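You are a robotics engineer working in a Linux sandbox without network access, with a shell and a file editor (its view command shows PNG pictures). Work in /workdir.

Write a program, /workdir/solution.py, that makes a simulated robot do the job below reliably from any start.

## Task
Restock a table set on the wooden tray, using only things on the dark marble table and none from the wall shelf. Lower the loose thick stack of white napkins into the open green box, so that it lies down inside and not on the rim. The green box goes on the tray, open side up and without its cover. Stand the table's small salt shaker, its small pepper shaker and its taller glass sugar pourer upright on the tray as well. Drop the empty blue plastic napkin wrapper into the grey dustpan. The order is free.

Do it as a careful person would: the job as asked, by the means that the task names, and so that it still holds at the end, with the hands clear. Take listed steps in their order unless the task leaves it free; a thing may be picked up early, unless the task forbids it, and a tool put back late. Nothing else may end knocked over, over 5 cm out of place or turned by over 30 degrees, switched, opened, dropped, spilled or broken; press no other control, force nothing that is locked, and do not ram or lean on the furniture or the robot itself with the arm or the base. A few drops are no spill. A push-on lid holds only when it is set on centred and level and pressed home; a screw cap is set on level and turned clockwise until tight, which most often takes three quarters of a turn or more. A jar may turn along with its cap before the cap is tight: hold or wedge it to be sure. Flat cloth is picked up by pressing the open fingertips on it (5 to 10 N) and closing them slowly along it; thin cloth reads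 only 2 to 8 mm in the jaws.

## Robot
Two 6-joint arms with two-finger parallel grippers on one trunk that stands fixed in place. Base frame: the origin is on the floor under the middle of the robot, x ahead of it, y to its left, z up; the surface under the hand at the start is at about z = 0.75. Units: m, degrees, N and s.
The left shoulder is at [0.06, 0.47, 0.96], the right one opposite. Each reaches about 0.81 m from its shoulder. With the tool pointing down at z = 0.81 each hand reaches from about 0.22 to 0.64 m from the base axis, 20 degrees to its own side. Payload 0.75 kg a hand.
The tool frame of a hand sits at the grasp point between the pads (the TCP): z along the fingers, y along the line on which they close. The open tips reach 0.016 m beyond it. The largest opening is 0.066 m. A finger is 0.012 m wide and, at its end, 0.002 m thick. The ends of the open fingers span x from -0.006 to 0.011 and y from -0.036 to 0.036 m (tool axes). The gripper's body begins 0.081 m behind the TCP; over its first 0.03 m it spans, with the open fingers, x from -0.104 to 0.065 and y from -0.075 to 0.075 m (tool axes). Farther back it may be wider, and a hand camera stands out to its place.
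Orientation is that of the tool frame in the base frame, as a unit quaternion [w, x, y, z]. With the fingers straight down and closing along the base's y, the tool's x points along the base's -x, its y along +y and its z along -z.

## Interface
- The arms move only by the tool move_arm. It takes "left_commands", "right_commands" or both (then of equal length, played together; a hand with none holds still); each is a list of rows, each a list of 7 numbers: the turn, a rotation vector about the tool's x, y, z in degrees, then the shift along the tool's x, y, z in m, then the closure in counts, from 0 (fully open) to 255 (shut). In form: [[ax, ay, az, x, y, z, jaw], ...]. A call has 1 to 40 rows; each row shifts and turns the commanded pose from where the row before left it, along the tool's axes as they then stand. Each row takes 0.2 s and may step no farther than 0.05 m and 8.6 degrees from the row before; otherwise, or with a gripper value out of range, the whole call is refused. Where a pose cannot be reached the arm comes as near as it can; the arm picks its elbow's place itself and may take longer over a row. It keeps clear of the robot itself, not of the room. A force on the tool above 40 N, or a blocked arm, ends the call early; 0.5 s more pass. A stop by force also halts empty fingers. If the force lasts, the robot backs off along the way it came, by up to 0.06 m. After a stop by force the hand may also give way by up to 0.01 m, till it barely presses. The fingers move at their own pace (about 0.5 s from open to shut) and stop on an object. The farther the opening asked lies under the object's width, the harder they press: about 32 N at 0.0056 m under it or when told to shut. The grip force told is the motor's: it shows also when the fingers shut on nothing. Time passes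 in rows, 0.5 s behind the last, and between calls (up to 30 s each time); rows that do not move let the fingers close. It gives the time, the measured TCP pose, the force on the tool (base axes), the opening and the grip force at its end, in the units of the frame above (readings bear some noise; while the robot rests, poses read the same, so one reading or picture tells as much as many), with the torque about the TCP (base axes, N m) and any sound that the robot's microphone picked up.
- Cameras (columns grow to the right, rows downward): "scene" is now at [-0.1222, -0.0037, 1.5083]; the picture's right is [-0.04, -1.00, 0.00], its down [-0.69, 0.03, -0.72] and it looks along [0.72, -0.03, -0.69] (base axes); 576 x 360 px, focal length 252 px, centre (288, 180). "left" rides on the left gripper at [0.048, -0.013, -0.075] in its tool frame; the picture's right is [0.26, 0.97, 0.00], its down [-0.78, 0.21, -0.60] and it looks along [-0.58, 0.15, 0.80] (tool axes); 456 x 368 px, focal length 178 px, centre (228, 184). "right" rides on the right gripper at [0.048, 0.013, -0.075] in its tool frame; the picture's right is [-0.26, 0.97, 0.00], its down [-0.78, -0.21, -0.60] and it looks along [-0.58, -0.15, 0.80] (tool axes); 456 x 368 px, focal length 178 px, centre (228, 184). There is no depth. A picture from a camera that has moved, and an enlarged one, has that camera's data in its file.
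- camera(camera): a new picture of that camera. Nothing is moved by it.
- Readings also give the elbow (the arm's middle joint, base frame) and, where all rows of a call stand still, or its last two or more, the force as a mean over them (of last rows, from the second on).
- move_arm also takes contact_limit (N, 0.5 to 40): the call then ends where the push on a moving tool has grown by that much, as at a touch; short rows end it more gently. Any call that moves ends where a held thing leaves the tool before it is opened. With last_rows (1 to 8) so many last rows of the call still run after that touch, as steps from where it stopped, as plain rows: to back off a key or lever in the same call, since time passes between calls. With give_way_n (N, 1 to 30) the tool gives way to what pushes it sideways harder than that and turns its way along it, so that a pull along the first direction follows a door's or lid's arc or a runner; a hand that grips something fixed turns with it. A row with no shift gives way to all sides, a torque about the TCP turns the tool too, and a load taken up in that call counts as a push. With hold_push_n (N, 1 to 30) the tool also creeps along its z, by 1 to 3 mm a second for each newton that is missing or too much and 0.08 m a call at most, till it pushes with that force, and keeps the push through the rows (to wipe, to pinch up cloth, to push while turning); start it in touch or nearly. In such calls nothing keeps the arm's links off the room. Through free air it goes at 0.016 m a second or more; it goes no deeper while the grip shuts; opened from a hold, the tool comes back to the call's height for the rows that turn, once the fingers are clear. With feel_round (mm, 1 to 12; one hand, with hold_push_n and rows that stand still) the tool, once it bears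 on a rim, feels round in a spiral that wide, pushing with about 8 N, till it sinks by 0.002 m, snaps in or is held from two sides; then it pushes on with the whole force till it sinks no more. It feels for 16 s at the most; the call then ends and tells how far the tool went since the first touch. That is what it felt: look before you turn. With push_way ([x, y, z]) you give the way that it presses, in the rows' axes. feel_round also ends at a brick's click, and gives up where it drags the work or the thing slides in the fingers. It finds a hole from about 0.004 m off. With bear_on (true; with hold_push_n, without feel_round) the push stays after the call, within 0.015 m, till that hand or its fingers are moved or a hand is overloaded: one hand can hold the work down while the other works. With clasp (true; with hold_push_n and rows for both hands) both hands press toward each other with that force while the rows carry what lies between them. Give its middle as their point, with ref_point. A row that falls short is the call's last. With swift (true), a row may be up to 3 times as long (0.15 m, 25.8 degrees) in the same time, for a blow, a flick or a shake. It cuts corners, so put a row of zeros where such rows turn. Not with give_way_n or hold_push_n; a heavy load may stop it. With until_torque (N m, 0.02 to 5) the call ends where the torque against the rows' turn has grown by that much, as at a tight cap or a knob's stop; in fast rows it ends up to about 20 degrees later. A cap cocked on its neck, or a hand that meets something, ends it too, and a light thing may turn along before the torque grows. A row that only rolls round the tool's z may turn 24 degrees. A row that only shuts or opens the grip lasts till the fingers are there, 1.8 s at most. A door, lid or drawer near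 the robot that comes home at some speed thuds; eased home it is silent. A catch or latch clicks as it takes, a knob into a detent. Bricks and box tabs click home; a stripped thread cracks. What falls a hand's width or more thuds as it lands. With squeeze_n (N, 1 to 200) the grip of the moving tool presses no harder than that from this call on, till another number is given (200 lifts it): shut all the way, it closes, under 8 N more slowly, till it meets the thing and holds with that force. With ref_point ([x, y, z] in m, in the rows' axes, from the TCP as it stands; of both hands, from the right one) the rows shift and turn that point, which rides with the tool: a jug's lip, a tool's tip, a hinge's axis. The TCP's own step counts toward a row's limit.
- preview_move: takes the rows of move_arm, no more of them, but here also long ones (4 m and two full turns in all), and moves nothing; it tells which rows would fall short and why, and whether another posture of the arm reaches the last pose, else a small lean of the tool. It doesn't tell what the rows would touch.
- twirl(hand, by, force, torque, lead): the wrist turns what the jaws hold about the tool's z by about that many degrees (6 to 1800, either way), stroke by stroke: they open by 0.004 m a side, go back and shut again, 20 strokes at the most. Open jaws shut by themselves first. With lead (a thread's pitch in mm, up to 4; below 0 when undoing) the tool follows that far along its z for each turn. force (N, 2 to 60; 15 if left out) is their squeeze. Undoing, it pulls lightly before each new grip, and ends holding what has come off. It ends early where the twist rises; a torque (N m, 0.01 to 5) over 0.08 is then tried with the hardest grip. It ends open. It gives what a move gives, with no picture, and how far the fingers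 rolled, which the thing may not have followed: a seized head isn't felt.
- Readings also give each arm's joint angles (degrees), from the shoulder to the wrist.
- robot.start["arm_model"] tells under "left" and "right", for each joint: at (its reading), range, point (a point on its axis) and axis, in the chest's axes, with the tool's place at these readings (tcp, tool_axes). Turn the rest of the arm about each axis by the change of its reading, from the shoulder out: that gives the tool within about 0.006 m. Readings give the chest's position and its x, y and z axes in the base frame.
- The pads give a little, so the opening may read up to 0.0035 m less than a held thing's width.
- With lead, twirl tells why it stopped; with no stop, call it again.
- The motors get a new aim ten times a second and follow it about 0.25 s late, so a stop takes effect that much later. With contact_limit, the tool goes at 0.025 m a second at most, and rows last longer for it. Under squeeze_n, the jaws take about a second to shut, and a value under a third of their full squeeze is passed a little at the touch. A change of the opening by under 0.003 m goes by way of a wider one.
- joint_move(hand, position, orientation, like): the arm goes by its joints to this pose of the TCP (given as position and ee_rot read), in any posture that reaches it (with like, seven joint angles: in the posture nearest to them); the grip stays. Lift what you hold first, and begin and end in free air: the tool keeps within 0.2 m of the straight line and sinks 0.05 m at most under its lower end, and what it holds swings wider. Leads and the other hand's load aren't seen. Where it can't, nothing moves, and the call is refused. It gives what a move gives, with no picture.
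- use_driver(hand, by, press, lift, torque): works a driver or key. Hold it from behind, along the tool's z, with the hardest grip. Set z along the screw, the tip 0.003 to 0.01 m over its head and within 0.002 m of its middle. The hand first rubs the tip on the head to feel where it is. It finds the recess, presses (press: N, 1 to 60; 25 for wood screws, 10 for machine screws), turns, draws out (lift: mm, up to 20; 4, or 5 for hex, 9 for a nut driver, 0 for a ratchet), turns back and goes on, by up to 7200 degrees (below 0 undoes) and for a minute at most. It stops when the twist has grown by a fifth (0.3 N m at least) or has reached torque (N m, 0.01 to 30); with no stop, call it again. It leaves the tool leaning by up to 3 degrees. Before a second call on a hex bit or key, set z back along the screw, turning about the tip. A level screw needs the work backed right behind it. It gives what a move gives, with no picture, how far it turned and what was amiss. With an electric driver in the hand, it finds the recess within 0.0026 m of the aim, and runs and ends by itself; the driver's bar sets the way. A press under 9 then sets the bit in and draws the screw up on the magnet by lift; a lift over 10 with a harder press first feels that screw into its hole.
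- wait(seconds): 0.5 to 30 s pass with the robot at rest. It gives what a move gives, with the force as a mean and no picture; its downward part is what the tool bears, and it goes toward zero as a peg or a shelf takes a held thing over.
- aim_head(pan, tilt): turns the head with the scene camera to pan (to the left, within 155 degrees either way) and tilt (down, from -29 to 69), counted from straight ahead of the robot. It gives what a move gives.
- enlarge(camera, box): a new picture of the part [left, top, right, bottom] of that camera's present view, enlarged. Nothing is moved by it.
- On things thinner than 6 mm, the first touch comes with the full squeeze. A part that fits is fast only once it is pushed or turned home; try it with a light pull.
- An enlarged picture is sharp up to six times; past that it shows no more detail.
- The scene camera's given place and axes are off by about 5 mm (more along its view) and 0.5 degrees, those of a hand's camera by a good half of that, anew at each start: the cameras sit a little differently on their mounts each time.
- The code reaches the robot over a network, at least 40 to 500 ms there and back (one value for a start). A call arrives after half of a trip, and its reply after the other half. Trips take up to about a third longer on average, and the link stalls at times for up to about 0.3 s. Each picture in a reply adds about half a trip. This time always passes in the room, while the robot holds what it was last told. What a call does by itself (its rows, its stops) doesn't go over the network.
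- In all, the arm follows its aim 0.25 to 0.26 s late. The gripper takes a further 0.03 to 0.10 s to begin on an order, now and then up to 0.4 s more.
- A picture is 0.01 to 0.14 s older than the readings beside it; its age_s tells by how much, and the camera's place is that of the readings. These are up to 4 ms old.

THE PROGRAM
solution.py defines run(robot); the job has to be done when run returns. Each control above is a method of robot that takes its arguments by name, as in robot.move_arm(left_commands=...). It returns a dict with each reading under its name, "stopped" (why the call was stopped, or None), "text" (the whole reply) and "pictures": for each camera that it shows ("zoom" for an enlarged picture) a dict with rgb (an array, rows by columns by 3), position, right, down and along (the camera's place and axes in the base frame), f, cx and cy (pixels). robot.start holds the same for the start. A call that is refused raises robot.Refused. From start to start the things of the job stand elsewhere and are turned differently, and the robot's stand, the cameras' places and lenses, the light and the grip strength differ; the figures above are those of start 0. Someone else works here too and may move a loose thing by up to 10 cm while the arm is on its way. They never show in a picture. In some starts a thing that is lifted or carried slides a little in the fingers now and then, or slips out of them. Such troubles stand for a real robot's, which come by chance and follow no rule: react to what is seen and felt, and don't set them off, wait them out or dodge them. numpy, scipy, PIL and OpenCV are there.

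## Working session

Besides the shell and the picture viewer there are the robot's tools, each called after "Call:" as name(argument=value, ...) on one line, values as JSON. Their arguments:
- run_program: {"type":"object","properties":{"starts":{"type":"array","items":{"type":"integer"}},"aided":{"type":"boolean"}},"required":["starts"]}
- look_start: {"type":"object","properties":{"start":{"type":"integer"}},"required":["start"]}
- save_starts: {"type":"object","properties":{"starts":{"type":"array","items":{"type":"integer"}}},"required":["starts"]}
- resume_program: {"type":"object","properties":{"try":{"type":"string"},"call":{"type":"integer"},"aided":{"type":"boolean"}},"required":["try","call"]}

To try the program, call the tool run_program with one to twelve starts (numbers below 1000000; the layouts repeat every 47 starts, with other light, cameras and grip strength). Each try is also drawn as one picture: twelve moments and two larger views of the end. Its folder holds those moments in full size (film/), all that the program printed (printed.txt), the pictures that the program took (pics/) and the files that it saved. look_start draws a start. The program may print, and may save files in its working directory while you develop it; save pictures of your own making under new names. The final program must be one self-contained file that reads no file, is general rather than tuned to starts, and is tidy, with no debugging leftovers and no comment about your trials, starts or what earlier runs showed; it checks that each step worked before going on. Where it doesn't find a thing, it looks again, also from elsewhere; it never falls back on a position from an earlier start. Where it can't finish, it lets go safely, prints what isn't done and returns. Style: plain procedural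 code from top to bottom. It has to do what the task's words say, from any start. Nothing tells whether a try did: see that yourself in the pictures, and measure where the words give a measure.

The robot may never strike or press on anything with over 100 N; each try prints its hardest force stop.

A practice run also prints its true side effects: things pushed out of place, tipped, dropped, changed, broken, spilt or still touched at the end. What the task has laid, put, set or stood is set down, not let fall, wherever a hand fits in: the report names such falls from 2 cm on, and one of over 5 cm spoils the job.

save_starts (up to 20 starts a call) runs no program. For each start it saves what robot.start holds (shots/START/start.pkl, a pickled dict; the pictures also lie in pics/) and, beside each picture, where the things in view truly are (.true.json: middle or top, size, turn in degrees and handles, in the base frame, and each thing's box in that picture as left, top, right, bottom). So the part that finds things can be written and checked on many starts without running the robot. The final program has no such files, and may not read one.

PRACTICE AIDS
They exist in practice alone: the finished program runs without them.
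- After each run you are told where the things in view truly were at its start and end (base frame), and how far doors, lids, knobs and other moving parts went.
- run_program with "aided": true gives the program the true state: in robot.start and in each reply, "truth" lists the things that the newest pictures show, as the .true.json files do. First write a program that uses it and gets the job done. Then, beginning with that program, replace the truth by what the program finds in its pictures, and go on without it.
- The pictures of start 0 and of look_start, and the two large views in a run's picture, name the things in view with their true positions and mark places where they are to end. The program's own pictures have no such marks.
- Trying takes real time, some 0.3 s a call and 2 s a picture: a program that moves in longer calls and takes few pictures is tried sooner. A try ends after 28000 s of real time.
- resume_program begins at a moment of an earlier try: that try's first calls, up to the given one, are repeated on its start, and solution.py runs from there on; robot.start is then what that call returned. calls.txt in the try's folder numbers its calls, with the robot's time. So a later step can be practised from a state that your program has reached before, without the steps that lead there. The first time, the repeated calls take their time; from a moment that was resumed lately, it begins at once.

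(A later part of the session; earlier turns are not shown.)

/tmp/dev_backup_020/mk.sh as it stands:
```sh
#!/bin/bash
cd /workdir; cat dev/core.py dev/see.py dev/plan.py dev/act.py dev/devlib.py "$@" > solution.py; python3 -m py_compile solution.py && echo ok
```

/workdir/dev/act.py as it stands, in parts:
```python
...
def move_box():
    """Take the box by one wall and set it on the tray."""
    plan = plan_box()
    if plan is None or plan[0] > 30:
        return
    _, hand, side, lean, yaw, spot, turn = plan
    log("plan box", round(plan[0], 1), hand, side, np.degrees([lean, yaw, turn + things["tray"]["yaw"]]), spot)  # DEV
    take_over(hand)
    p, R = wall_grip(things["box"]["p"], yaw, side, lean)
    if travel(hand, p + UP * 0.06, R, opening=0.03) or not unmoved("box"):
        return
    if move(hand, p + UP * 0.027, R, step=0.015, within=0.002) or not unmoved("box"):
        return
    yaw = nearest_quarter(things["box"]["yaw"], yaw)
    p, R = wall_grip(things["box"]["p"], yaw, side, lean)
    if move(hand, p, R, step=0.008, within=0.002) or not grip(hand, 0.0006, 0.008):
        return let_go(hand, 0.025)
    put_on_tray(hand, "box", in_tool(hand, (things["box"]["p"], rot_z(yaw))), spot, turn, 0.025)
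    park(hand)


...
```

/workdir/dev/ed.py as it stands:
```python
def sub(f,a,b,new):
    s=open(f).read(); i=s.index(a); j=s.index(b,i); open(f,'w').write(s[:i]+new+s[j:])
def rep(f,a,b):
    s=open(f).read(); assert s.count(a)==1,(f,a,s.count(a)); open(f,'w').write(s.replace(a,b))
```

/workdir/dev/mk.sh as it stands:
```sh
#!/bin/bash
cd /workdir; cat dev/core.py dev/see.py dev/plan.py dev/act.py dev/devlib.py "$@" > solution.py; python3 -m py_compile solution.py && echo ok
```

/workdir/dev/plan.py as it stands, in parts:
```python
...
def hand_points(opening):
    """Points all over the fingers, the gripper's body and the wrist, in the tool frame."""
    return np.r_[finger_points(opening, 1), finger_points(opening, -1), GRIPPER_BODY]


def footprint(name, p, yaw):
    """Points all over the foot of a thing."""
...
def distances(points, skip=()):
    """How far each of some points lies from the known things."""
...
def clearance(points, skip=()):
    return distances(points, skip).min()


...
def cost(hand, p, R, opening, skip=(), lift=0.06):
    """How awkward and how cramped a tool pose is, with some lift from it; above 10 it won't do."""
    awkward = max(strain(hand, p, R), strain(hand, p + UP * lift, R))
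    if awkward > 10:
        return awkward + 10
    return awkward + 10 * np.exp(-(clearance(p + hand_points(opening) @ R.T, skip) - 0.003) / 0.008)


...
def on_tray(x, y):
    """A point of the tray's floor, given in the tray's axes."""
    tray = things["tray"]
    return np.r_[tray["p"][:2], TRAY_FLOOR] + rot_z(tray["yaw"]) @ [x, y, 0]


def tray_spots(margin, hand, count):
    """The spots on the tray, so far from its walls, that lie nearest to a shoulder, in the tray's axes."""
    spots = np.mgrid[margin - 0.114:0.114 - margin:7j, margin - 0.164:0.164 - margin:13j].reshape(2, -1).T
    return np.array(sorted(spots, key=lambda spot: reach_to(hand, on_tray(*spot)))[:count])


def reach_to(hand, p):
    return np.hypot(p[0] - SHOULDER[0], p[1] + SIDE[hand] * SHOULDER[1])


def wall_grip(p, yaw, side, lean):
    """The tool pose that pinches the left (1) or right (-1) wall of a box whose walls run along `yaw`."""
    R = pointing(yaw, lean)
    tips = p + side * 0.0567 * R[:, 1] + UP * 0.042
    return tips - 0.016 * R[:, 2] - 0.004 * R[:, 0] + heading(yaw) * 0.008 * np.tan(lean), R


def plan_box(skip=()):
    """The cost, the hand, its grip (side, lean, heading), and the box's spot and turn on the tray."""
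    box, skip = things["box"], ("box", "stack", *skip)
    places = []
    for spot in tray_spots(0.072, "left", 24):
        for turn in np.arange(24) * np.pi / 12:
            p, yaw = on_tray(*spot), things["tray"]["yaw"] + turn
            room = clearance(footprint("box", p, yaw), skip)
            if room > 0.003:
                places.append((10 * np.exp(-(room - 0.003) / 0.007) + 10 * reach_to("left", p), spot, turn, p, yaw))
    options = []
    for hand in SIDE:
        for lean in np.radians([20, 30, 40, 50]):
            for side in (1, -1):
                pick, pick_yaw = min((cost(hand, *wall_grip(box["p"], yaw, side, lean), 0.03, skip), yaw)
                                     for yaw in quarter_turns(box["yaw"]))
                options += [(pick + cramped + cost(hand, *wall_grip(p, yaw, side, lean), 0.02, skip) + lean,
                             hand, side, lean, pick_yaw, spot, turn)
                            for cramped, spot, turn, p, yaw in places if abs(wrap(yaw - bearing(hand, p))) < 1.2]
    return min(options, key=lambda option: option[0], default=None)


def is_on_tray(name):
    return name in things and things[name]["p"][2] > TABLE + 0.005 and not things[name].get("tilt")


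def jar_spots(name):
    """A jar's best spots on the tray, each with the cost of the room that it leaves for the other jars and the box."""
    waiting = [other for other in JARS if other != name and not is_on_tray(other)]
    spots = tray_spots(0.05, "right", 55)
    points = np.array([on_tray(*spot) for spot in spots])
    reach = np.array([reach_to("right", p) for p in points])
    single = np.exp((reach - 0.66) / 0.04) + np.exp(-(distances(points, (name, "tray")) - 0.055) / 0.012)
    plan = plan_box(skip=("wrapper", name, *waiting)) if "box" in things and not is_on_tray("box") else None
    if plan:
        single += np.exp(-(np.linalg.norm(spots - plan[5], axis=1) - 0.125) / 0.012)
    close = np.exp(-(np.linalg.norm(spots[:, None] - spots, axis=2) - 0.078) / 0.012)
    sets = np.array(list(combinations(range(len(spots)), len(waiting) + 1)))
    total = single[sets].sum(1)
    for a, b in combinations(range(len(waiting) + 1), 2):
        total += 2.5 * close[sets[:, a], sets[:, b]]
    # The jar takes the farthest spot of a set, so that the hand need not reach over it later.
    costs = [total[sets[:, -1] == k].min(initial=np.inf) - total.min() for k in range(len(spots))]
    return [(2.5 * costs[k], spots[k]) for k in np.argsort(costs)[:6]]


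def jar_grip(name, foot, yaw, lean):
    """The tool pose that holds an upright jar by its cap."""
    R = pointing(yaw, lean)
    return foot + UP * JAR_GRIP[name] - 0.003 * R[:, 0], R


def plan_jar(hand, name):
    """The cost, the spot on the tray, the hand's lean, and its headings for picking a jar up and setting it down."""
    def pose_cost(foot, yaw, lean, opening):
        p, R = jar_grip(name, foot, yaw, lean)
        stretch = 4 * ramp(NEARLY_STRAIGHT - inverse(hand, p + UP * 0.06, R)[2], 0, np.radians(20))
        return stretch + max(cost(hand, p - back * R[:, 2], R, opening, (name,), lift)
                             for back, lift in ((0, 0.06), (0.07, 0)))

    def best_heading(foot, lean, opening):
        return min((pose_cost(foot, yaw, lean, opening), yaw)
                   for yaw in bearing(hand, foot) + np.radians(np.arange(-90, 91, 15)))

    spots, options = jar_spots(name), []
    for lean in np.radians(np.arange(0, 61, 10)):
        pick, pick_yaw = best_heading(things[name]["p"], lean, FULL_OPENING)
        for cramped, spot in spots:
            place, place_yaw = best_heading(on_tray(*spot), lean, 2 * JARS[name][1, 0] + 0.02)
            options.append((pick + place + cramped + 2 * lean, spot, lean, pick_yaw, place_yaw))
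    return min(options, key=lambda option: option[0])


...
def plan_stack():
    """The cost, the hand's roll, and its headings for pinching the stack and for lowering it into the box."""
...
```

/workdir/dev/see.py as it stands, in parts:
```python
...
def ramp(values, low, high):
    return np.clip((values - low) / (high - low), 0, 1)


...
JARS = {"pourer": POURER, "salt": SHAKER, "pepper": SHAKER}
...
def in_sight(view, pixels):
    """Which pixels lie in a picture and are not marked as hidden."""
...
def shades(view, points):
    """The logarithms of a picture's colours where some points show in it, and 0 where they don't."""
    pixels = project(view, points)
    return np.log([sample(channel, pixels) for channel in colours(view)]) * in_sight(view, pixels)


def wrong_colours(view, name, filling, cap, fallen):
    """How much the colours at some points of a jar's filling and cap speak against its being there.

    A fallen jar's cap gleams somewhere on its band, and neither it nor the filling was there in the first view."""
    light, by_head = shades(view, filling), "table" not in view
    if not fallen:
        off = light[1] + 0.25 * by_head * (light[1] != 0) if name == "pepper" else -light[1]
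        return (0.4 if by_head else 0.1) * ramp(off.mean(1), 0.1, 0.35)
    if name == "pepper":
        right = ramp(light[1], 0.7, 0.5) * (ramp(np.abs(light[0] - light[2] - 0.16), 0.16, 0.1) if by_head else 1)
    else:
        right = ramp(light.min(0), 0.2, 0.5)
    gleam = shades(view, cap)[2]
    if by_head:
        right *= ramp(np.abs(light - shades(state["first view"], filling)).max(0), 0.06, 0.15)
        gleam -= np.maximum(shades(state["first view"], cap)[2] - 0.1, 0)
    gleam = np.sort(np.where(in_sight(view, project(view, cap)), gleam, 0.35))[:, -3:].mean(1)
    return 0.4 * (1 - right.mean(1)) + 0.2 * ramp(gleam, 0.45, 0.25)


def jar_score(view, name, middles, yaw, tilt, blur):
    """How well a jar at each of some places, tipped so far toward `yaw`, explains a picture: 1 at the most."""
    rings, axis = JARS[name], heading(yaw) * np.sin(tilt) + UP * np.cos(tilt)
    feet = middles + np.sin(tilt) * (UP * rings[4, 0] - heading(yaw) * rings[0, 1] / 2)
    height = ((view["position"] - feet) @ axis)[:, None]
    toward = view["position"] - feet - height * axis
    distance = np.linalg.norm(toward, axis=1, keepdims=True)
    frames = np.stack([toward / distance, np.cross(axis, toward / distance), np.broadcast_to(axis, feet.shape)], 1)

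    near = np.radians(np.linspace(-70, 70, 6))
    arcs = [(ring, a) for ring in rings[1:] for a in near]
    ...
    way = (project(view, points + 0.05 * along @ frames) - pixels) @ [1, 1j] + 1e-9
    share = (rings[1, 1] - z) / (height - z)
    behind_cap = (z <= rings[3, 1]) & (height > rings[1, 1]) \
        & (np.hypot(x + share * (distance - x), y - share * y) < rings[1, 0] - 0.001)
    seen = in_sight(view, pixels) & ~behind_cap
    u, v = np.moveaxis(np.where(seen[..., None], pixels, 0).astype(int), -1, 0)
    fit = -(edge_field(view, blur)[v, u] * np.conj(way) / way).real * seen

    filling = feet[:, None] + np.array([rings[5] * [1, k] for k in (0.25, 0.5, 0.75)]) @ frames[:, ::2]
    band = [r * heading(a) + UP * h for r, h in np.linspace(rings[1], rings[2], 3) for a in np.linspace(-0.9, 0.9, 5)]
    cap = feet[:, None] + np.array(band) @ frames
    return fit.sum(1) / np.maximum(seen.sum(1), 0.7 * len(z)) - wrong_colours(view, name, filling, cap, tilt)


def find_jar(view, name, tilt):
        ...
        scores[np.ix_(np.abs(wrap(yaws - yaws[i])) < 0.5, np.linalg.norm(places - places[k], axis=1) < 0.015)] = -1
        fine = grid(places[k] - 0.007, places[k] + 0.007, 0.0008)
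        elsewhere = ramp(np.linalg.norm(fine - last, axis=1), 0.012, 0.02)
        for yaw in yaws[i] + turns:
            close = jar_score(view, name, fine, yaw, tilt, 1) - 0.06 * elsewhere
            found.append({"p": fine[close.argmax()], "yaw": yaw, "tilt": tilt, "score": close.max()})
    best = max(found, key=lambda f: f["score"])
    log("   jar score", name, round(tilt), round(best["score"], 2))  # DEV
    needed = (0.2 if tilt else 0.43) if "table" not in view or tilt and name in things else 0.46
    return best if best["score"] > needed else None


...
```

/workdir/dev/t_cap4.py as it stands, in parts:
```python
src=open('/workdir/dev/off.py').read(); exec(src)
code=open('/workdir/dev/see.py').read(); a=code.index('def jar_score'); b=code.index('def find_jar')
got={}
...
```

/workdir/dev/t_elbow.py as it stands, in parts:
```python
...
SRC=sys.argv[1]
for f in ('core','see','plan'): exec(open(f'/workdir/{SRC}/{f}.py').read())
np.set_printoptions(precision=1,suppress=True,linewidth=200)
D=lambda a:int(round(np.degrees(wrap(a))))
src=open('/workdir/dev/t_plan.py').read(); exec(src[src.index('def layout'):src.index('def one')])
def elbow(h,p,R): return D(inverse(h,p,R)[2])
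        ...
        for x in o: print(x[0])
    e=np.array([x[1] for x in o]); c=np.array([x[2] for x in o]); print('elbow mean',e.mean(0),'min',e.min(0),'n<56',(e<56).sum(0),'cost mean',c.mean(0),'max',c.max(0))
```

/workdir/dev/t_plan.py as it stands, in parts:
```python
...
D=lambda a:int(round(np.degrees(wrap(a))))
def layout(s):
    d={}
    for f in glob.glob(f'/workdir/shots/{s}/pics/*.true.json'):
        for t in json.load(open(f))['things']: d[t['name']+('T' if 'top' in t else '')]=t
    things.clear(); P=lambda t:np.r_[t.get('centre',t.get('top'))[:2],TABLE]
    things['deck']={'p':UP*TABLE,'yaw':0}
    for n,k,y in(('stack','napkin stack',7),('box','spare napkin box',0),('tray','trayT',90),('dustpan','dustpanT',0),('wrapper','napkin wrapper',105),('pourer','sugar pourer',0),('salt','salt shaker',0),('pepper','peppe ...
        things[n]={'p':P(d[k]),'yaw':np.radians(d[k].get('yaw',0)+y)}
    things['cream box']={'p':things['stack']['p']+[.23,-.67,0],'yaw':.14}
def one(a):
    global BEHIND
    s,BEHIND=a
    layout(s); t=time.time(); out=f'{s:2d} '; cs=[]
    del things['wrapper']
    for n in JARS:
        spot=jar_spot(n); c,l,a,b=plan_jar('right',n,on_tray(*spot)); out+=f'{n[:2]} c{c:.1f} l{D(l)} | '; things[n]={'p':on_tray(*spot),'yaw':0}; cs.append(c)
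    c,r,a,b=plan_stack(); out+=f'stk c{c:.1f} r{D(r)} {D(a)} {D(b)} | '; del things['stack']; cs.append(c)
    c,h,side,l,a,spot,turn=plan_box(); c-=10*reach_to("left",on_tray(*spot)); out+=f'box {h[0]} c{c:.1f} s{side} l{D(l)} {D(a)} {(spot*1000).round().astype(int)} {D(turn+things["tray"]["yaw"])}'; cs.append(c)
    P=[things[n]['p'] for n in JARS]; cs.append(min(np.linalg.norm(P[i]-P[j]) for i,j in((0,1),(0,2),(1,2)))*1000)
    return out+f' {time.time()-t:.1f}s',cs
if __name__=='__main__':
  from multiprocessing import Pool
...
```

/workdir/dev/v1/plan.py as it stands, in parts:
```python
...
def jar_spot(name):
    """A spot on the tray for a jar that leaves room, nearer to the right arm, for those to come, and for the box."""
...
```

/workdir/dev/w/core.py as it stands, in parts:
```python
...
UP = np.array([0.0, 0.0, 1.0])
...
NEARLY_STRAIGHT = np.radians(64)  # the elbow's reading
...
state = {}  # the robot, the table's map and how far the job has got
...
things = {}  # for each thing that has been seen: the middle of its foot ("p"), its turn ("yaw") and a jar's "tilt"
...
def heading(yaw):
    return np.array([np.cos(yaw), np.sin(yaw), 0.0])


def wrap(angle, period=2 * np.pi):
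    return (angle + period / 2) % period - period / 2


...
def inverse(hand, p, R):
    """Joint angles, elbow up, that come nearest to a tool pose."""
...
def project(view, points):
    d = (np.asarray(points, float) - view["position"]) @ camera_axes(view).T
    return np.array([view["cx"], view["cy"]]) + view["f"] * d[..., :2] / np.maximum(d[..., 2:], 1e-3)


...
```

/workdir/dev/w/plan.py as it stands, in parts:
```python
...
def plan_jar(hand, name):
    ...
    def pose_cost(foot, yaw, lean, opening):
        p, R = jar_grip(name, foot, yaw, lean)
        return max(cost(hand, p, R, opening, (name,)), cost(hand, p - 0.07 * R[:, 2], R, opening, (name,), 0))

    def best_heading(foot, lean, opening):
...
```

View /workdir/dev/g.png

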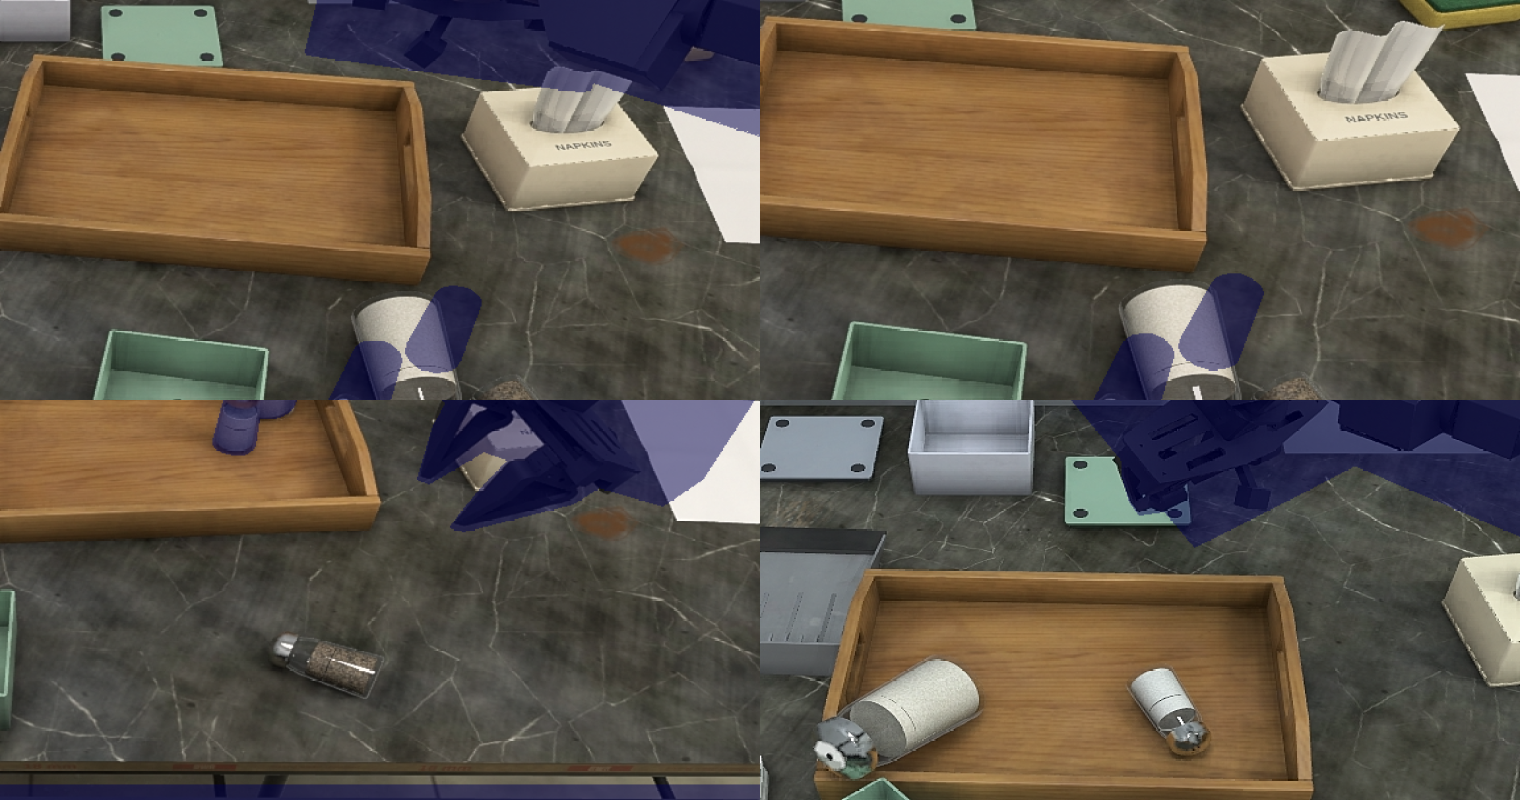

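```bash
cd /workdir; python3 - <<'E'
import sys; sys.path.insert(0,'/workdir/dev')
from ed import *
f='dev/see.py'
sub(f,'def wrong_colours(','\n\ndef jar_score(','''def wrong_colours(view, name, filling, cap, fallen):
    """How much the colours at some rows of points on a jar's filling and cap speak against its being there.

    A fallen jar's cap gleams somewhere, and neither it nor the filling was there in the first view."""
    by_head = "table" not in view
    if not fallen:
        green = shades(view, filling[:, :, 2])[1]
        off = green + 0.25 * by_head * (green != 0) if name == "pepper" else -green
        return (0.4 if by_head else 0.1) * ramp(off.mean(1), 0.1, 0.35)
    light, gleam = shades(view, filling), shades(view, cap)[2]
    if name == "pepper":
        right = ramp(light[1], 0.7, 0.5) * (ramp(np.abs(light[0] - light[2] - 0.15), 0.15, 0.1) if by_head else 1)
    else:
        right = ramp(light.min(0), 0.2, 0.5)
    if by_head:
        right *= ramp(np.abs(light - shades(state["first view"], filling)).max(0), 0.06, 0.15)
        gleam -= np.maximum(shades(state["first view"], cap)[2] - 0.1, 0)
    gleam = np.sort(np.where(in_sight(view, project(view, cap)), gleam, 0.35).reshape(len(cap), -1))[:, -3:].mean(1)
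    # A highlight may cover two points of each row.
    return 0.4 * (1 - np.sort(right)[..., 2:].mean((1, 2))) + 0.2 * ramp(gleam, 0.45, 0.25)
''')
sub(f,'    filling = feet[:, None] + np.array([rings[5]','    return fit.sum(1)','''    rows = np.r_[rings[5] * [[1, 0.25], [1, 0.5], [1, 0.75]], np.linspace(rings[1], rings[2], 3)]
    front = np.array([[r * heading(a) + UP * h for a in np.linspace(-0.8, 0.8, 5)] for r, h in rows])
    filling, cap = np.split(feet[:, None, None] + front @ frames[:, None], 2, axis=1)
''')
s=open('dev/t_ly.py').read()
s=s.replace("    out=[]\n","    out=[]\n    if name=='pourer': things.pop('salt',0); things.pop('pepper',0)\n")
open('dev/t_ly.py','w').write(s)
E
python3 dev/t_ly.py 2>&1 | cut -c1-130
```

```text
0 pourer head OK  [-4. -3.] yaw 100 (t 12.0) scores [0.44, -0.04] false at None 6s
8 pourer head OK  [ 4. -6.] yaw 92 (t 179.0) scores [0.41, 0.02] false at None 6s
9 pourer head OK  [ 7. -6.] yaw 92 (t 179.0) scores [0.39, -0.01] false at None 6s
11 pourer head OK  [  7. -10.] yaw 86 (t -178.0) scores [0.39, -0.09] false at None 5s
15 salt head OK  [ 6. -7.] yaw 202 (t -63.0) scores [0.59, 0.22] false at [0.44 0.11] 6s
19 pourer head OK  [ 3. 11.] yaw 272 (t -11.0) scores [0.48, 0.06] false at None 7s
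23 salt head OK  [-5.  9.] yaw 218 (t -53.0) scores [0.5, 0.16] false at None 7s
31 pepper head OK  [-3.  9.] yaw 176 (t -95.0) scores [0.55, 0.14] false at None 5s
40 pepper head OK  [-2.  9.] yaw 188 (t -68.0) scores [0.55, -0.01] false at None 4s
64 salt head OK  [-2.  0.] yaw 82 (t -128.0) scores [0.43, -0.02] false at None 5s
68 pepper head OK  [3. 7.] yaw 256 (t 167.0) scores [0.27, 0.11] false at None 6s
73 salt head OK  [ 4. -5.] yaw 236 (t -22.0) scores [0.46, -0.18] false at None 6s
78 pepper head OK  [ 7. -7.] yaw 0 (t 89.0) scores [0.43, 0.14] false at None 7s
82 pepper head OK  [ 6. -7.] yaw 342 (t 73.0) scores [0.46, 0.17] false at None 8s
86 pourer head OK  [10. 11.] yaw 182 (t 89.0) scores [0.55, 0.23] false at [ 0.6  -0.57] 7s
87 pourer head OK  [12. 12.] yaw 184 (t 89.0) scores [0.51, 0.13] false at None 6s
89 salt head OK  [ 2. 11.] yaw 128 (t 37.0) scores [0.53, 0.05] false at None 6s
95 pepper head OK  [ 1. 11.] yaw 202 (t 109.0) scores [0.33, 0.25] false at [ 0.34 -0.2 ] 7s
107 pourer head OK  [2. 7.] yaw 178 (t 79.0) scores [0.43, 0.14] false at None 7s
112 salt head OK  [2. 1.] yaw 138 (t -136.0) scores [0.56, -0.04] false at None 6s
124 salt head OK  [ 5. -4.] yaw 230 (t -36.0) scores [0.52, -0.11] false at None 4s
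128 salt head OK  [ 4. -4.] yaw 230 (t -33.0) scores [0.5, -0.12] false at None 4s
132 salt head OK  [ 8. -6.] yaw 230 (t -35.0) scores [0.47, -0.12] false at None 4s
136 salt head OK  [ 8. -5.] yaw 230 (t -35.0) scores [0.52, -0.19] false at None 4s
140 pourer head OK  [ 3. 11.] yaw 246 (t -129.0) scores [0.43, 0.21] false at [ 0.39 -0.32] 7s
144 salt head OK  [1. 9.] yaw 130 (t -138.0) scores [0.38, -0.1] false at None 5s
150 salt head OK  [3. 9.] yaw 122 (t -148.0) scores [0.48, 0.02] false at None 6s
154 salt head OK  [3. 9.] yaw 122 (t -149.0) scores [0.55, 0.01] false at None 5s
158 pepper head OK  [-4.  8.] yaw 178 (t 104.0) scores [0.51, -0.02] false at None 5s
162 pepper head OK  [-3.  9.] yaw 178 (t 105.0) scores [0.52, 0.06] false at None 5s
170 salt head OK  [-1. -3.] yaw 124 (t 55.0) scores [0.55, 0.04] false at None 5s
178 pepper head OK  [4. 5.] yaw 294 (t 25.0) scores [0.46, 0.1] false at None 5s
237 pepper head OK  [-4.  2.] yaw 178 (t -93.0) scores [0.57, -0.0] false at None 5s
240 pepper head OK  [-6.  8.] yaw 72 (t -26.0) scores [0.27, 0.02] false at None 7s
```

```bash
cd /workdir; sed -i 's/(0.2 if tilt else 0.43)/(0.22 if tilt else 0.43)/' dev/see.py; cat > dev/t_mc.py <<'E'
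import sys,glob,json,time,pickle,os
SRC=sys.argv[1]; N=int(sys.argv[2]); ONLY=[int(a) for a in sys.argv[3:]]
for f in ('core','see','plan'): exec(open(f'/workdir/{SRC}/{f}.py').read())
exec(os.environ.get('X',''))
np.set_printoptions(precision=1,suppress=True,linewidth=200)
D=lambda a:int(round(np.degrees(wrap(a))))
src=open('/workdir/dev/t_plan.py').read(); exec(src[src.index('def layout'):src.index('def one')])
def elbow(h,p,R): return D(inverse(h,p,R)[2])
def one(a):
    s,k=a; layout(s); out=f'{s:2d}.{k} '; es=[]; cs=[]; ls=[]; rng=np.random.default_rng(1000*s+k)
    if k:
        common=np.r_[rng.normal(0,.006,2),0]
        for n,t in things.items():
            if n!='deck': t['p']=t['p']+common+np.r_[rng.normal(0,.002,2),0]; t['yaw']+=rng.normal(0,.01)
    del things['wrapper']; t0=time.time()
    for n in JARS:
        if 'jar_spot' in globals():
            spot=jar_spot(n); c,l,a,b=plan_jar('right',n,on_tray(*spot))
        else: c,spot,l,a,b=plan_jar('right',n)
        e=elbow('right',*jar_grip(n,on_tray(*spot)+UP*.062,b,l)); es.append(e); cs.append(c); ls.append(D(l))
        out+=f'{n[:2]} c{c:4.1f} l{D(l):2d} e{e:3d} {(spot*1000).round().astype(int)}| '; things[n]={'p':on_tray(*spot)+np.r_[rng.normal(0,.003,2),0]*bool(k),'yaw':0}
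    c,r,a,b=plan_stack(); del things['stack']; cs.append(c)
    plan=plan_box()
    if plan is None: cs.append(99); es.append(0); out+='NO BOX'
    else:
        c,h,side,l,a,spot,turn=plan; cs.append(c)
        e=elbow(h,*wall_grip(on_tray(*spot)+UP*.062,turn+things['tray']['yaw'],side,l)); es.append(e)
        room=clearance(footprint('box',on_tray(*spot),turn+things['tray']['yaw']),('box','tray'))
        out+=f'box {h[0]} c{c:.1f} l{D(l)} e{e} {(spot*1000).round().astype(int)} room {room*1000:.0f}'
    P=[things[n]['p'] for n in JARS]; g=min(np.linalg.norm(P[i]-P[j]) for i,j in((0,1),(0,2),(1,2)))*1000
    return out+f' gap {g:.0f} {time.time()-t0:.0f}s',es,cs,ls,g
if __name__=='__main__':
    from multiprocessing import Pool
    o=Pool(2).map(one,[(s,k) for s in (ONLY or range(47)) for k in range(N)],1)
    for x in o:
        if ONLY or x[2][4]>19 or max(x[2][:3])>12 or min(x[1])<46: print(x[0])
    e=np.array([x[1] for x in o]); c=np.array([x[2] for x in o]); l=np.array([x[3] for x in o])
    print('n',len(o),'elbow mean',e.mean(0),'min',e.min(0),'n<56',(e<56).sum(0),'\ncost mean',c.mean(0),'max',c.max(0),'box>19',(c[:,4]>19).sum(),'lean',l.mean(0),'gap',min(x[4] for x in o))
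E
export OMP_NUM_THREADS=1 OPENBLAS_NUM_THREADS=1; time python3 dev/t_mc.py dev/v1 2
```

```text
 4.0 po c 2.9 l30 e 54 [-21  38]| sa c12.2 l30 e 54 [-43 114]| pe c 2.4 l10 e 70 [ 64 114]| box r c11.0 l30 e65 [ 28 -77] room 23 gap 79 2s
 4.1 po c 2.9 l40 e 65 [-21  38]| sa c12.4 l30 e 52 [-43 114]| pe c 2.4 l10 e 69 [ 64 114]| box r c11.2 l30 e62 [ 28 -77] room 22 gap 82 2s
11.0 po c 4.0 l40 e 48 [-43 114]| sa c 9.1 l30 e 41 [ 0 57]| pe c 2.8 l10 e 54 [ 64 114]| box r c11.8 l30 e46 [ 28 -77] room 55 gap 71 2s
11.1 po c 4.1 l50 e 57 [-43 114]| sa c 9.8 l30 e 41 [ 0 76]| pe c 3.1 l20 e 67 [ 64 114]| box r c11.8 l30 e52 [ 28 -46] room 46 gap 59 2s
27.1 po c 4.5 l50 e 45 [-64 114]| sa c 4.7 l40 e 49 [ 0 76]| pe c 3.3 l30 e 63 [ 64 114]| box r c12.4 l50 e62 [ 28 -46] room 44 gap 71 2s
n 94 elbow mean [58.  61.9 69.2 59.6] min [45 41 54 46] n<56 [31 19  1 25] 
cost mean [ 3.3  3.5  2.6  3.6 10.7] max [ 5.7 12.4  6.2  6.2 17.1] box>19 0 lean [38.  22.  11.7] gap 59.08972819745624
real	2m6.924s
user	4m10.127s
sys	0m0.168s
```

```bash
cd /workdir; export OMP_NUM_THREADS=1 OPENBLAS_NUM_THREADS=1; time python3 dev/t_mc.py dev 2; grep -E "plan|=====|found tray" runs/047_start11/log.txt | head -30
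```

```text
11.1 po c 4.9 l60 e 64 [  64 -114]| sa c 3.1 l30 e 65 [64  0]| pe c 2.6 l20 e 64 [64 95]| box l c42.8 l20 e11 [-42 -92] room 9 gap 92 2s
n 94 elbow mean [64.9 68.8 70.8 58.5] min [55 56 62 11] n<56 [ 1  0  0 23] 
cost mean [ 3.8  3.5  2.6  3.6 11.2] max [ 6.9  8.2  6.2  6.2 42.8] box>19 1 lean [46.4 26.6 12.3] gap 65.53586120538652
[10] found tray head [ 0.641 -0.106  0.75 ] 10 s=0.99 vs truth [9. 0.] -0.2
===== wrapper 0
[43] found tray head [ 0.641 -0.106  0.75 ] 10 s=0.99 vs truth [ 9. -0.] -0.2
===== pourer 0
plan pourer 5.2 [ 60. 110.  13.]
[58] found tray head [ 0.641 -0.107  0.75 ] 10 s=0.96 vs truth [ 9. -1.] -0.1
[68] found tray head [ 0.641 -0.106  0.75 ] 10 s=0.98 vs truth [ 9. -0.] -0.1
[74] found tray head [ 0.641 -0.106  0.75 ] 10 s=0.97 vs truth [ 9. -0.] -0.3
===== salt 0
plan salt 3.1 [30.  -2.3 34.3]
[89] found tray head [ 0.641 -0.106  0.75 ] 10 s=0.99 vs truth [ 9. -0.] -0.4
[96] found tray head [ 0.641 -0.106  0.75 ] 10 s=0.99 vs truth [ 9. -0.] -0.4
[99] found tray head [ 0.641 -0.106  0.75 ] 10 s=0.99 vs truth [ 9. -0.] -0.3
===== pepper 0
plan pepper 2.5 [ 20.  103.9  40.9]
[112] found tray head [ 0.641 -0.106  0.75 ] 10 s=1.00 vs truth [ 9. -0.] -0.3
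[118] found tray head [ 0.641 -0.106  0.75 ] 10 s=1.00 vs truth [ 9. -0.] -0.3
===== stack 0
plan stack 2.8 [-90.  276.6 233.6]
[165] found tray head [ 0.641 -0.106  0.75 ] 10 s=0.98 vs truth [9. 0.] -0.1
===== box 0
[168] found tray head [ 0.641 -0.106  0.75 ] 10 s=0.97 vs truth [9. 0.] -0.1
[178] found tray head [ 0.641 -0.106  0.75 ] 10 s=1.00 vs truth [9. 0.] -0.2
===== box 1
[179] found tray head [ 0.641 -0.106  0.75 ] 10 s=0.99 vs truth [ 9. -0.] -0.1
[187] found tray head [ 0.641 -0.106  0.75 ] 10 s=1.00 vs truth [9. 0.] -0.2
===== box 2
[188] found tray head [ 0.641 -0.106  0.75 ] 10 s=0.99 vs truth [ 9. -0.] -0.2
[196] found tray head [ 0.641 -0.106  0.75 ] 10 s=1.00 vs truth [ 9. -0.] -0.2
===== box 3
real	2m48.124s
user	5m31.583s
sys	0m0.215s
```

```bash
cd /workdir; cp dev/plan.py dev/bak/plan_v2a.py; python3 - <<'E'
import sys; sys.path.insert(0,'/workdir/dev')
from ed import *
f='dev/plan.py'
rep(f,'''def plan_box(skip=()):
    """The cost, the hand, its grip (side, lean, heading), and the box's spot and turn on the tray."""
''','''def box_plans(skip=()):
    """Ways to move the box, best first: the cost, the hand, its grip (side, lean, heading), the spot and the turn."""
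''')
rep(f,'    return min(options, key=lambda option: option[0], default=None)\n','    return sorted(options, key=lambda option: option[0])\n')
sub(f,'def jar_spots(name):','\n\ndef jar_grip(','''def in_the_way(name, points, plan):
    """How much a jar at each of some points hinders the box, and the hand that brings it, in one of `box_plans`."""
    _, _, side, lean, _, spot, turn = plan
    p, R = wall_grip(on_tray(*spot), things["tray"]["yaw"] + turn, side, lean)
    x, y, z = np.moveaxis(p + hand_points(0.02) @ R.T - points[:, None], -1, 0)
    room = np.maximum(np.hypot(x, y) - JARS[name][4, 0], z - JARS[name][0, 1]).min(1)
    return np.exp(-(np.linalg.norm(points - on_tray(*spot), axis=1) - 0.125) / 0.012) + np.exp(-(room - 0.014) / 0.008)


def jar_spots(name):
    """A jar's best spots on the tray, each with the cost of the room that it leaves for the other jars and the box."""
    waiting = [other for other in JARS if other != name and not is_on_tray(other)]
    spots = tray_spots(0.05, "right", 55)
    points = np.array([on_tray(*spot) for spot in spots])
    reach = np.array([reach_to("right", p) for p in points])
    single = np.exp((reach - 0.66) / 0.04) + np.exp(-(distances(points, (name, "tray")) - 0.055) / 0.012)
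    close = np.exp(-(np.linalg.norm(spots[:, None] - spots, axis=2) - 0.078) / 0.012)
    sets = np.array(list(combinations(range(len(spots)), len(waiting) + 1)))
    total = single[sets].sum(1)
    for a, b in combinations(range(len(waiting) + 1), 2):
        total += 2.5 * close[sets[:, a], sets[:, b]]
    plans = box_plans(("wrapper", name, *waiting))[:200] if "box" in things and not is_on_tray("box") else []
    if plans:
        total += np.min([0.4 * plan[0] + in_the_way(name, points, plan)[sets].sum(1) for plan in plans], axis=0)
    # The jar takes the farthest spot of a set, so that the hand need not reach over it later.
    costs = [total[sets[:, -1] == k].min(initial=np.inf) - total.min() for k in range(len(spots))]
    return [(2.5 * costs[k], spots[k]) for k in np.argsort(costs)[:6]]
''')
rep(f,'np.arange(0, 61, 10)','np.arange(0, 51, 10)')
f='dev/act.py'
rep(f,'''    plan = plan_box()
    if plan is None or plan[0] > 30:
        return
    _, hand, side, lean, yaw, spot, turn = plan
    log("plan box", round(plan[0], 1),''','''    plans = box_plans()
    if not plans or plans[0][0] > 30:
        return
    _, hand, side, lean, yaw, spot, turn = plans[0]
    log("plan box", round(plans[0][0], 1),''')
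rep('dev/t_mc.py',"    plan=plan_box()\n","    plan=plan_box() if 'plan_box' in globals() else (box_plans() or [None])[0]\n")
E
export OMP_NUM_THREADS=1 OPENBLAS_NUM_THREADS=1; time python3 dev/t_mc.py dev 3 11 4 27 42 9
```

```text
11.0 po c 4.9 l50 e 60 [-43 114]| sa c 4.0 l30 e 70 [64 19]| pe c 3.0 l20 e 70 [ 64 114]| box l c15.1 l50 e52 [ 28 -92] room 32 gap 95 3s
11.1 po c 5.5 l50 e 57 [-43 114]| sa c 5.6 l30 e 64 [43 38]| pe c 3.1 l20 e 66 [ 64 114]| box r c14.1 l30 e46 [ 42 -92] room 54 gap 77 3s
11.2 po c 5.2 l50 e 65 [-21  95]| sa c 3.0 l30 e 68 [64 19]| pe c 3.1 l20 e 67 [ 64 114]| box l c15.6 l50 e49 [ 28 -92] room 32 gap 87 3s
 4.0 po c 2.9 l40 e 64 [-21  19]| sa c 6.7 l30 e 68 [-21 114]| pe c 1.8 l10 e 72 [64 95]| box r c12.2 l30 e66 [ 42 -92] room 19 gap 87 3s
 4.1 po c 3.1 l40 e 64 [-21  19]| sa c 6.5 l30 e 67 [-21 114]| pe c 1.8 l10 e 70 [64 95]| box r c12.2 l30 e63 [ 42 -92] room 18 gap 83 3s
 4.2 po c 3.0 l40 e 65 [-21  19]| sa c 6.1 l30 e 64 [-43 114]| pe c 1.9 l10 e 73 [64 95]| box r c12.7 l30 e67 [ 42 -92] room 13 gap 104 2s
27.0 po c 4.7 l50 e 59 [-43 114]| sa c 3.6 l40 e 64 [21 38]| pe c 3.4 l30 e 68 [ 64 114]| box r c13.4 l50 e58 [ 42 -92] room 51 gap 87 3s
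27.1 po c 4.5 l50 e 62 [-21 114]| sa c 3.5 l40 e 64 [64 19]| pe c 3.4 l30 e 72 [64 95]| box l c16.9 l50 e43 [ 28 -92] room 33 gap 75 3s
27.2 po c 4.7 l50 e 66 [-21 114]| sa c 2.9 l40 e 67 [64 19]| pe c 3.9 l30 e 76 [64 95]| box l c15.6 l50 e50 [ 28 -92] room 32 gap 76 3s
42.0 po c 3.6 l40 e 64 [  43 -114]| sa c 4.3 l30 e 70 [-64 -19]| pe c 2.7 l10 e 69 [ -64 -114]| box l c11.3 l40 e62 [-14  77] room 18 gap 95 3s
42.1 po c 3.6 l40 e 65 [  43 -114]| sa c 4.3 l30 e 70 [-64 -19]| pe c 2.7 l10 e 70 [ -64 -114]| box l c11.0 l30 e52 [ 0 77] room 18 gap 97 3s
42.2 po c 3.6 l40 e 66 [  43 -114]| sa c 3.4 l30 e 65 [-64 -19]| pe c 2.7 l10 e 65 [ -64 -114]| box l c11.9 l40 e55 [14 77] room 16 gap 102 3s
 9.0 po c 4.2 l50 e 67 [  64 -114]| sa c 4.6 l40 e 68 [  0 -38]| pe c 2.5 l10 e 64 [ -64 -114]| box r c11.5 l50 e63 [-28  77] room 36 gap 99 3s
 9.1 po c 4.1 l40 e 64 [  43 -114]| sa c 3.3 l40 e 71 [-21 -38]| pe c 2.6 l10 e 68 [ -64 -114]| box r c13.0 l50 e66 [-42  92] room 46 gap 92 3s
 9.2 po c 4.1 l50 e 65 [  64 -114]| sa c 5.1 l40 e 66 [  0 -38]| pe c 2.6 l10 e 64 [ -64 -114]| box r c12.4 l50 e60 [-28  77] room 32 gap 95 3s
n 15 elbow mean [63.5 67.1 68.9 56.8] min [57 64 64 43] n<56 [0 0 0 7] 
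cost mean [ 4.1  4.5  2.8  3.3 13.2] max [ 5.5  6.7  3.9  5.2 16.9] box>19 0 lean [45.3 34.  16. ] gap 75.13336549314276
real	0m22.333s
user	0m41.111s
sys	0m0.365s
```

```bash
cd /workdir; python3 - <<'E'
import sys; sys.path.insert(0,'/workdir/dev')
from ed import *
f='dev/plan.py'
rep(f,'''        stretch = 4 * ramp(NEARLY_STRAIGHT - inverse(hand, p + UP * 0.06, R)[2], 0, np.radians(20))
        return stretch + max(cost(hand, p - back * R[:, 2], R, opening, (name,), lift)
                             for back, lift in ((0, 0.06), (0.07, 0)))
''','''        return max(cost(hand, p, R, opening, (name,)), cost(hand, p - 0.07 * R[:, 2], R, opening, (name,), 0))
''')
rep(f,'''    return awkward + 10 * np.exp(-(clearance(p + hand_points''','''    stretch = 4 * ramp(NEARLY_STRAIGHT - inverse(hand, p + UP * lift, R)[2], 0, np.radians(20))
    return awkward + stretch + 10 * np.exp(-(clearance(p + hand_points''')
E
export OMP_NUM_THREADS=1 OPENBLAS_NUM_THREADS=1; time python3 dev/t_mc.py dev 5
```

```text
n 235 elbow mean [65.2 66.9 74.  65.5] min [53 51 63 50] n<56 [ 1  2  0 11] 
cost mean [ 3.5  3.8  2.6  3.6 12.3] max [ 5.8  7.5  6.3  7.7 18.8] box>19 0 lean [41.4 32.2 10.6] gap 71.86818594989502
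real	6m31.158s
user	12m46.936s
sys	0m3.671s
```

```bash
cd /workdir; cat > dev/t_stk.py <<'E'
import sys,glob,json
out={}
for SRC in ('dev/v1','dev'):
    for f in ('core','see','plan'): exec(open(f'/workdir/{SRC}/{f}.py').read())
    D=lambda a:int(round(np.degrees(wrap(a))))
    src=open('/workdir/dev/t_plan.py').read(); exec(src[src.index('def layout'):src.index('def one')])
    for s in range(47):
        layout(s)
        for n in ('wrapper',*JARS): del things[n]
        c,r,a,b=plan_stack(); out.setdefault(s,[]).append((round(c,1),D(r),D(a),D(b)))
for s,(a,b) in out.items():
    if a[1:]!=b[1:] or b[0]-a[0]>.5: print(s,a,b)
E
python3 dev/t_stk.py; bash dev/mk.sh; cat dev/sum.py
```

```text
0 (np.float64(4.0), -90, -83, -135) (np.float64(4.5), -90, -83, -45)
38 (np.float64(4.1), -90, -83, -154) (np.float64(4.4), -90, -83, -64)
40 (np.float64(4.3), -90, -83, -160) (np.float64(4.5), -90, -83, -70)
ok
import sys,glob,re
for d in sorted(glob.glob(f'/workdir/runs/{sys.argv[1]}_*'),key=lambda d:int(d.split('start')[1])):
    L=open(d+'/log.txt').read().split('\n'); o=[]
    for l in L:
        if l.startswith('====='):
            if not l.endswith(' 0'): o.append('RETRY'+l[5:])
        elif 'STOP' in l: o.append(l.split(' ')[0]+(' SLIPPED' if 'left the tool' in l else ' FORCE' if 'force on' in l else l[l.index('STOP'):][:90]))
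        elif l.endswith('None ') and 'found' in l: o.append(l.strip().replace('found ','no ').replace(' None',''))
        elif l.startswith('overhang') and 'None' not in l: o.append('oh %.1f'%(1000*float(l.split()[1])))
        elif l.startswith(('DROPPED','plan raising','FINAL')): o.append(l)
        elif 'FALLEN' in l or 'TILT' in l: o.append(re.sub(r'\[ ?0\.\d+ .*?\]','',l).replace('found ','').replace('vs truth ',''))
        elif 'sound' in l or 'heard' in l: o.append(l.split(' ')[0]+l[l.index('grip'):][9:120])
    print(d.split('/')[-1],'|',' ; '.join(o))
```

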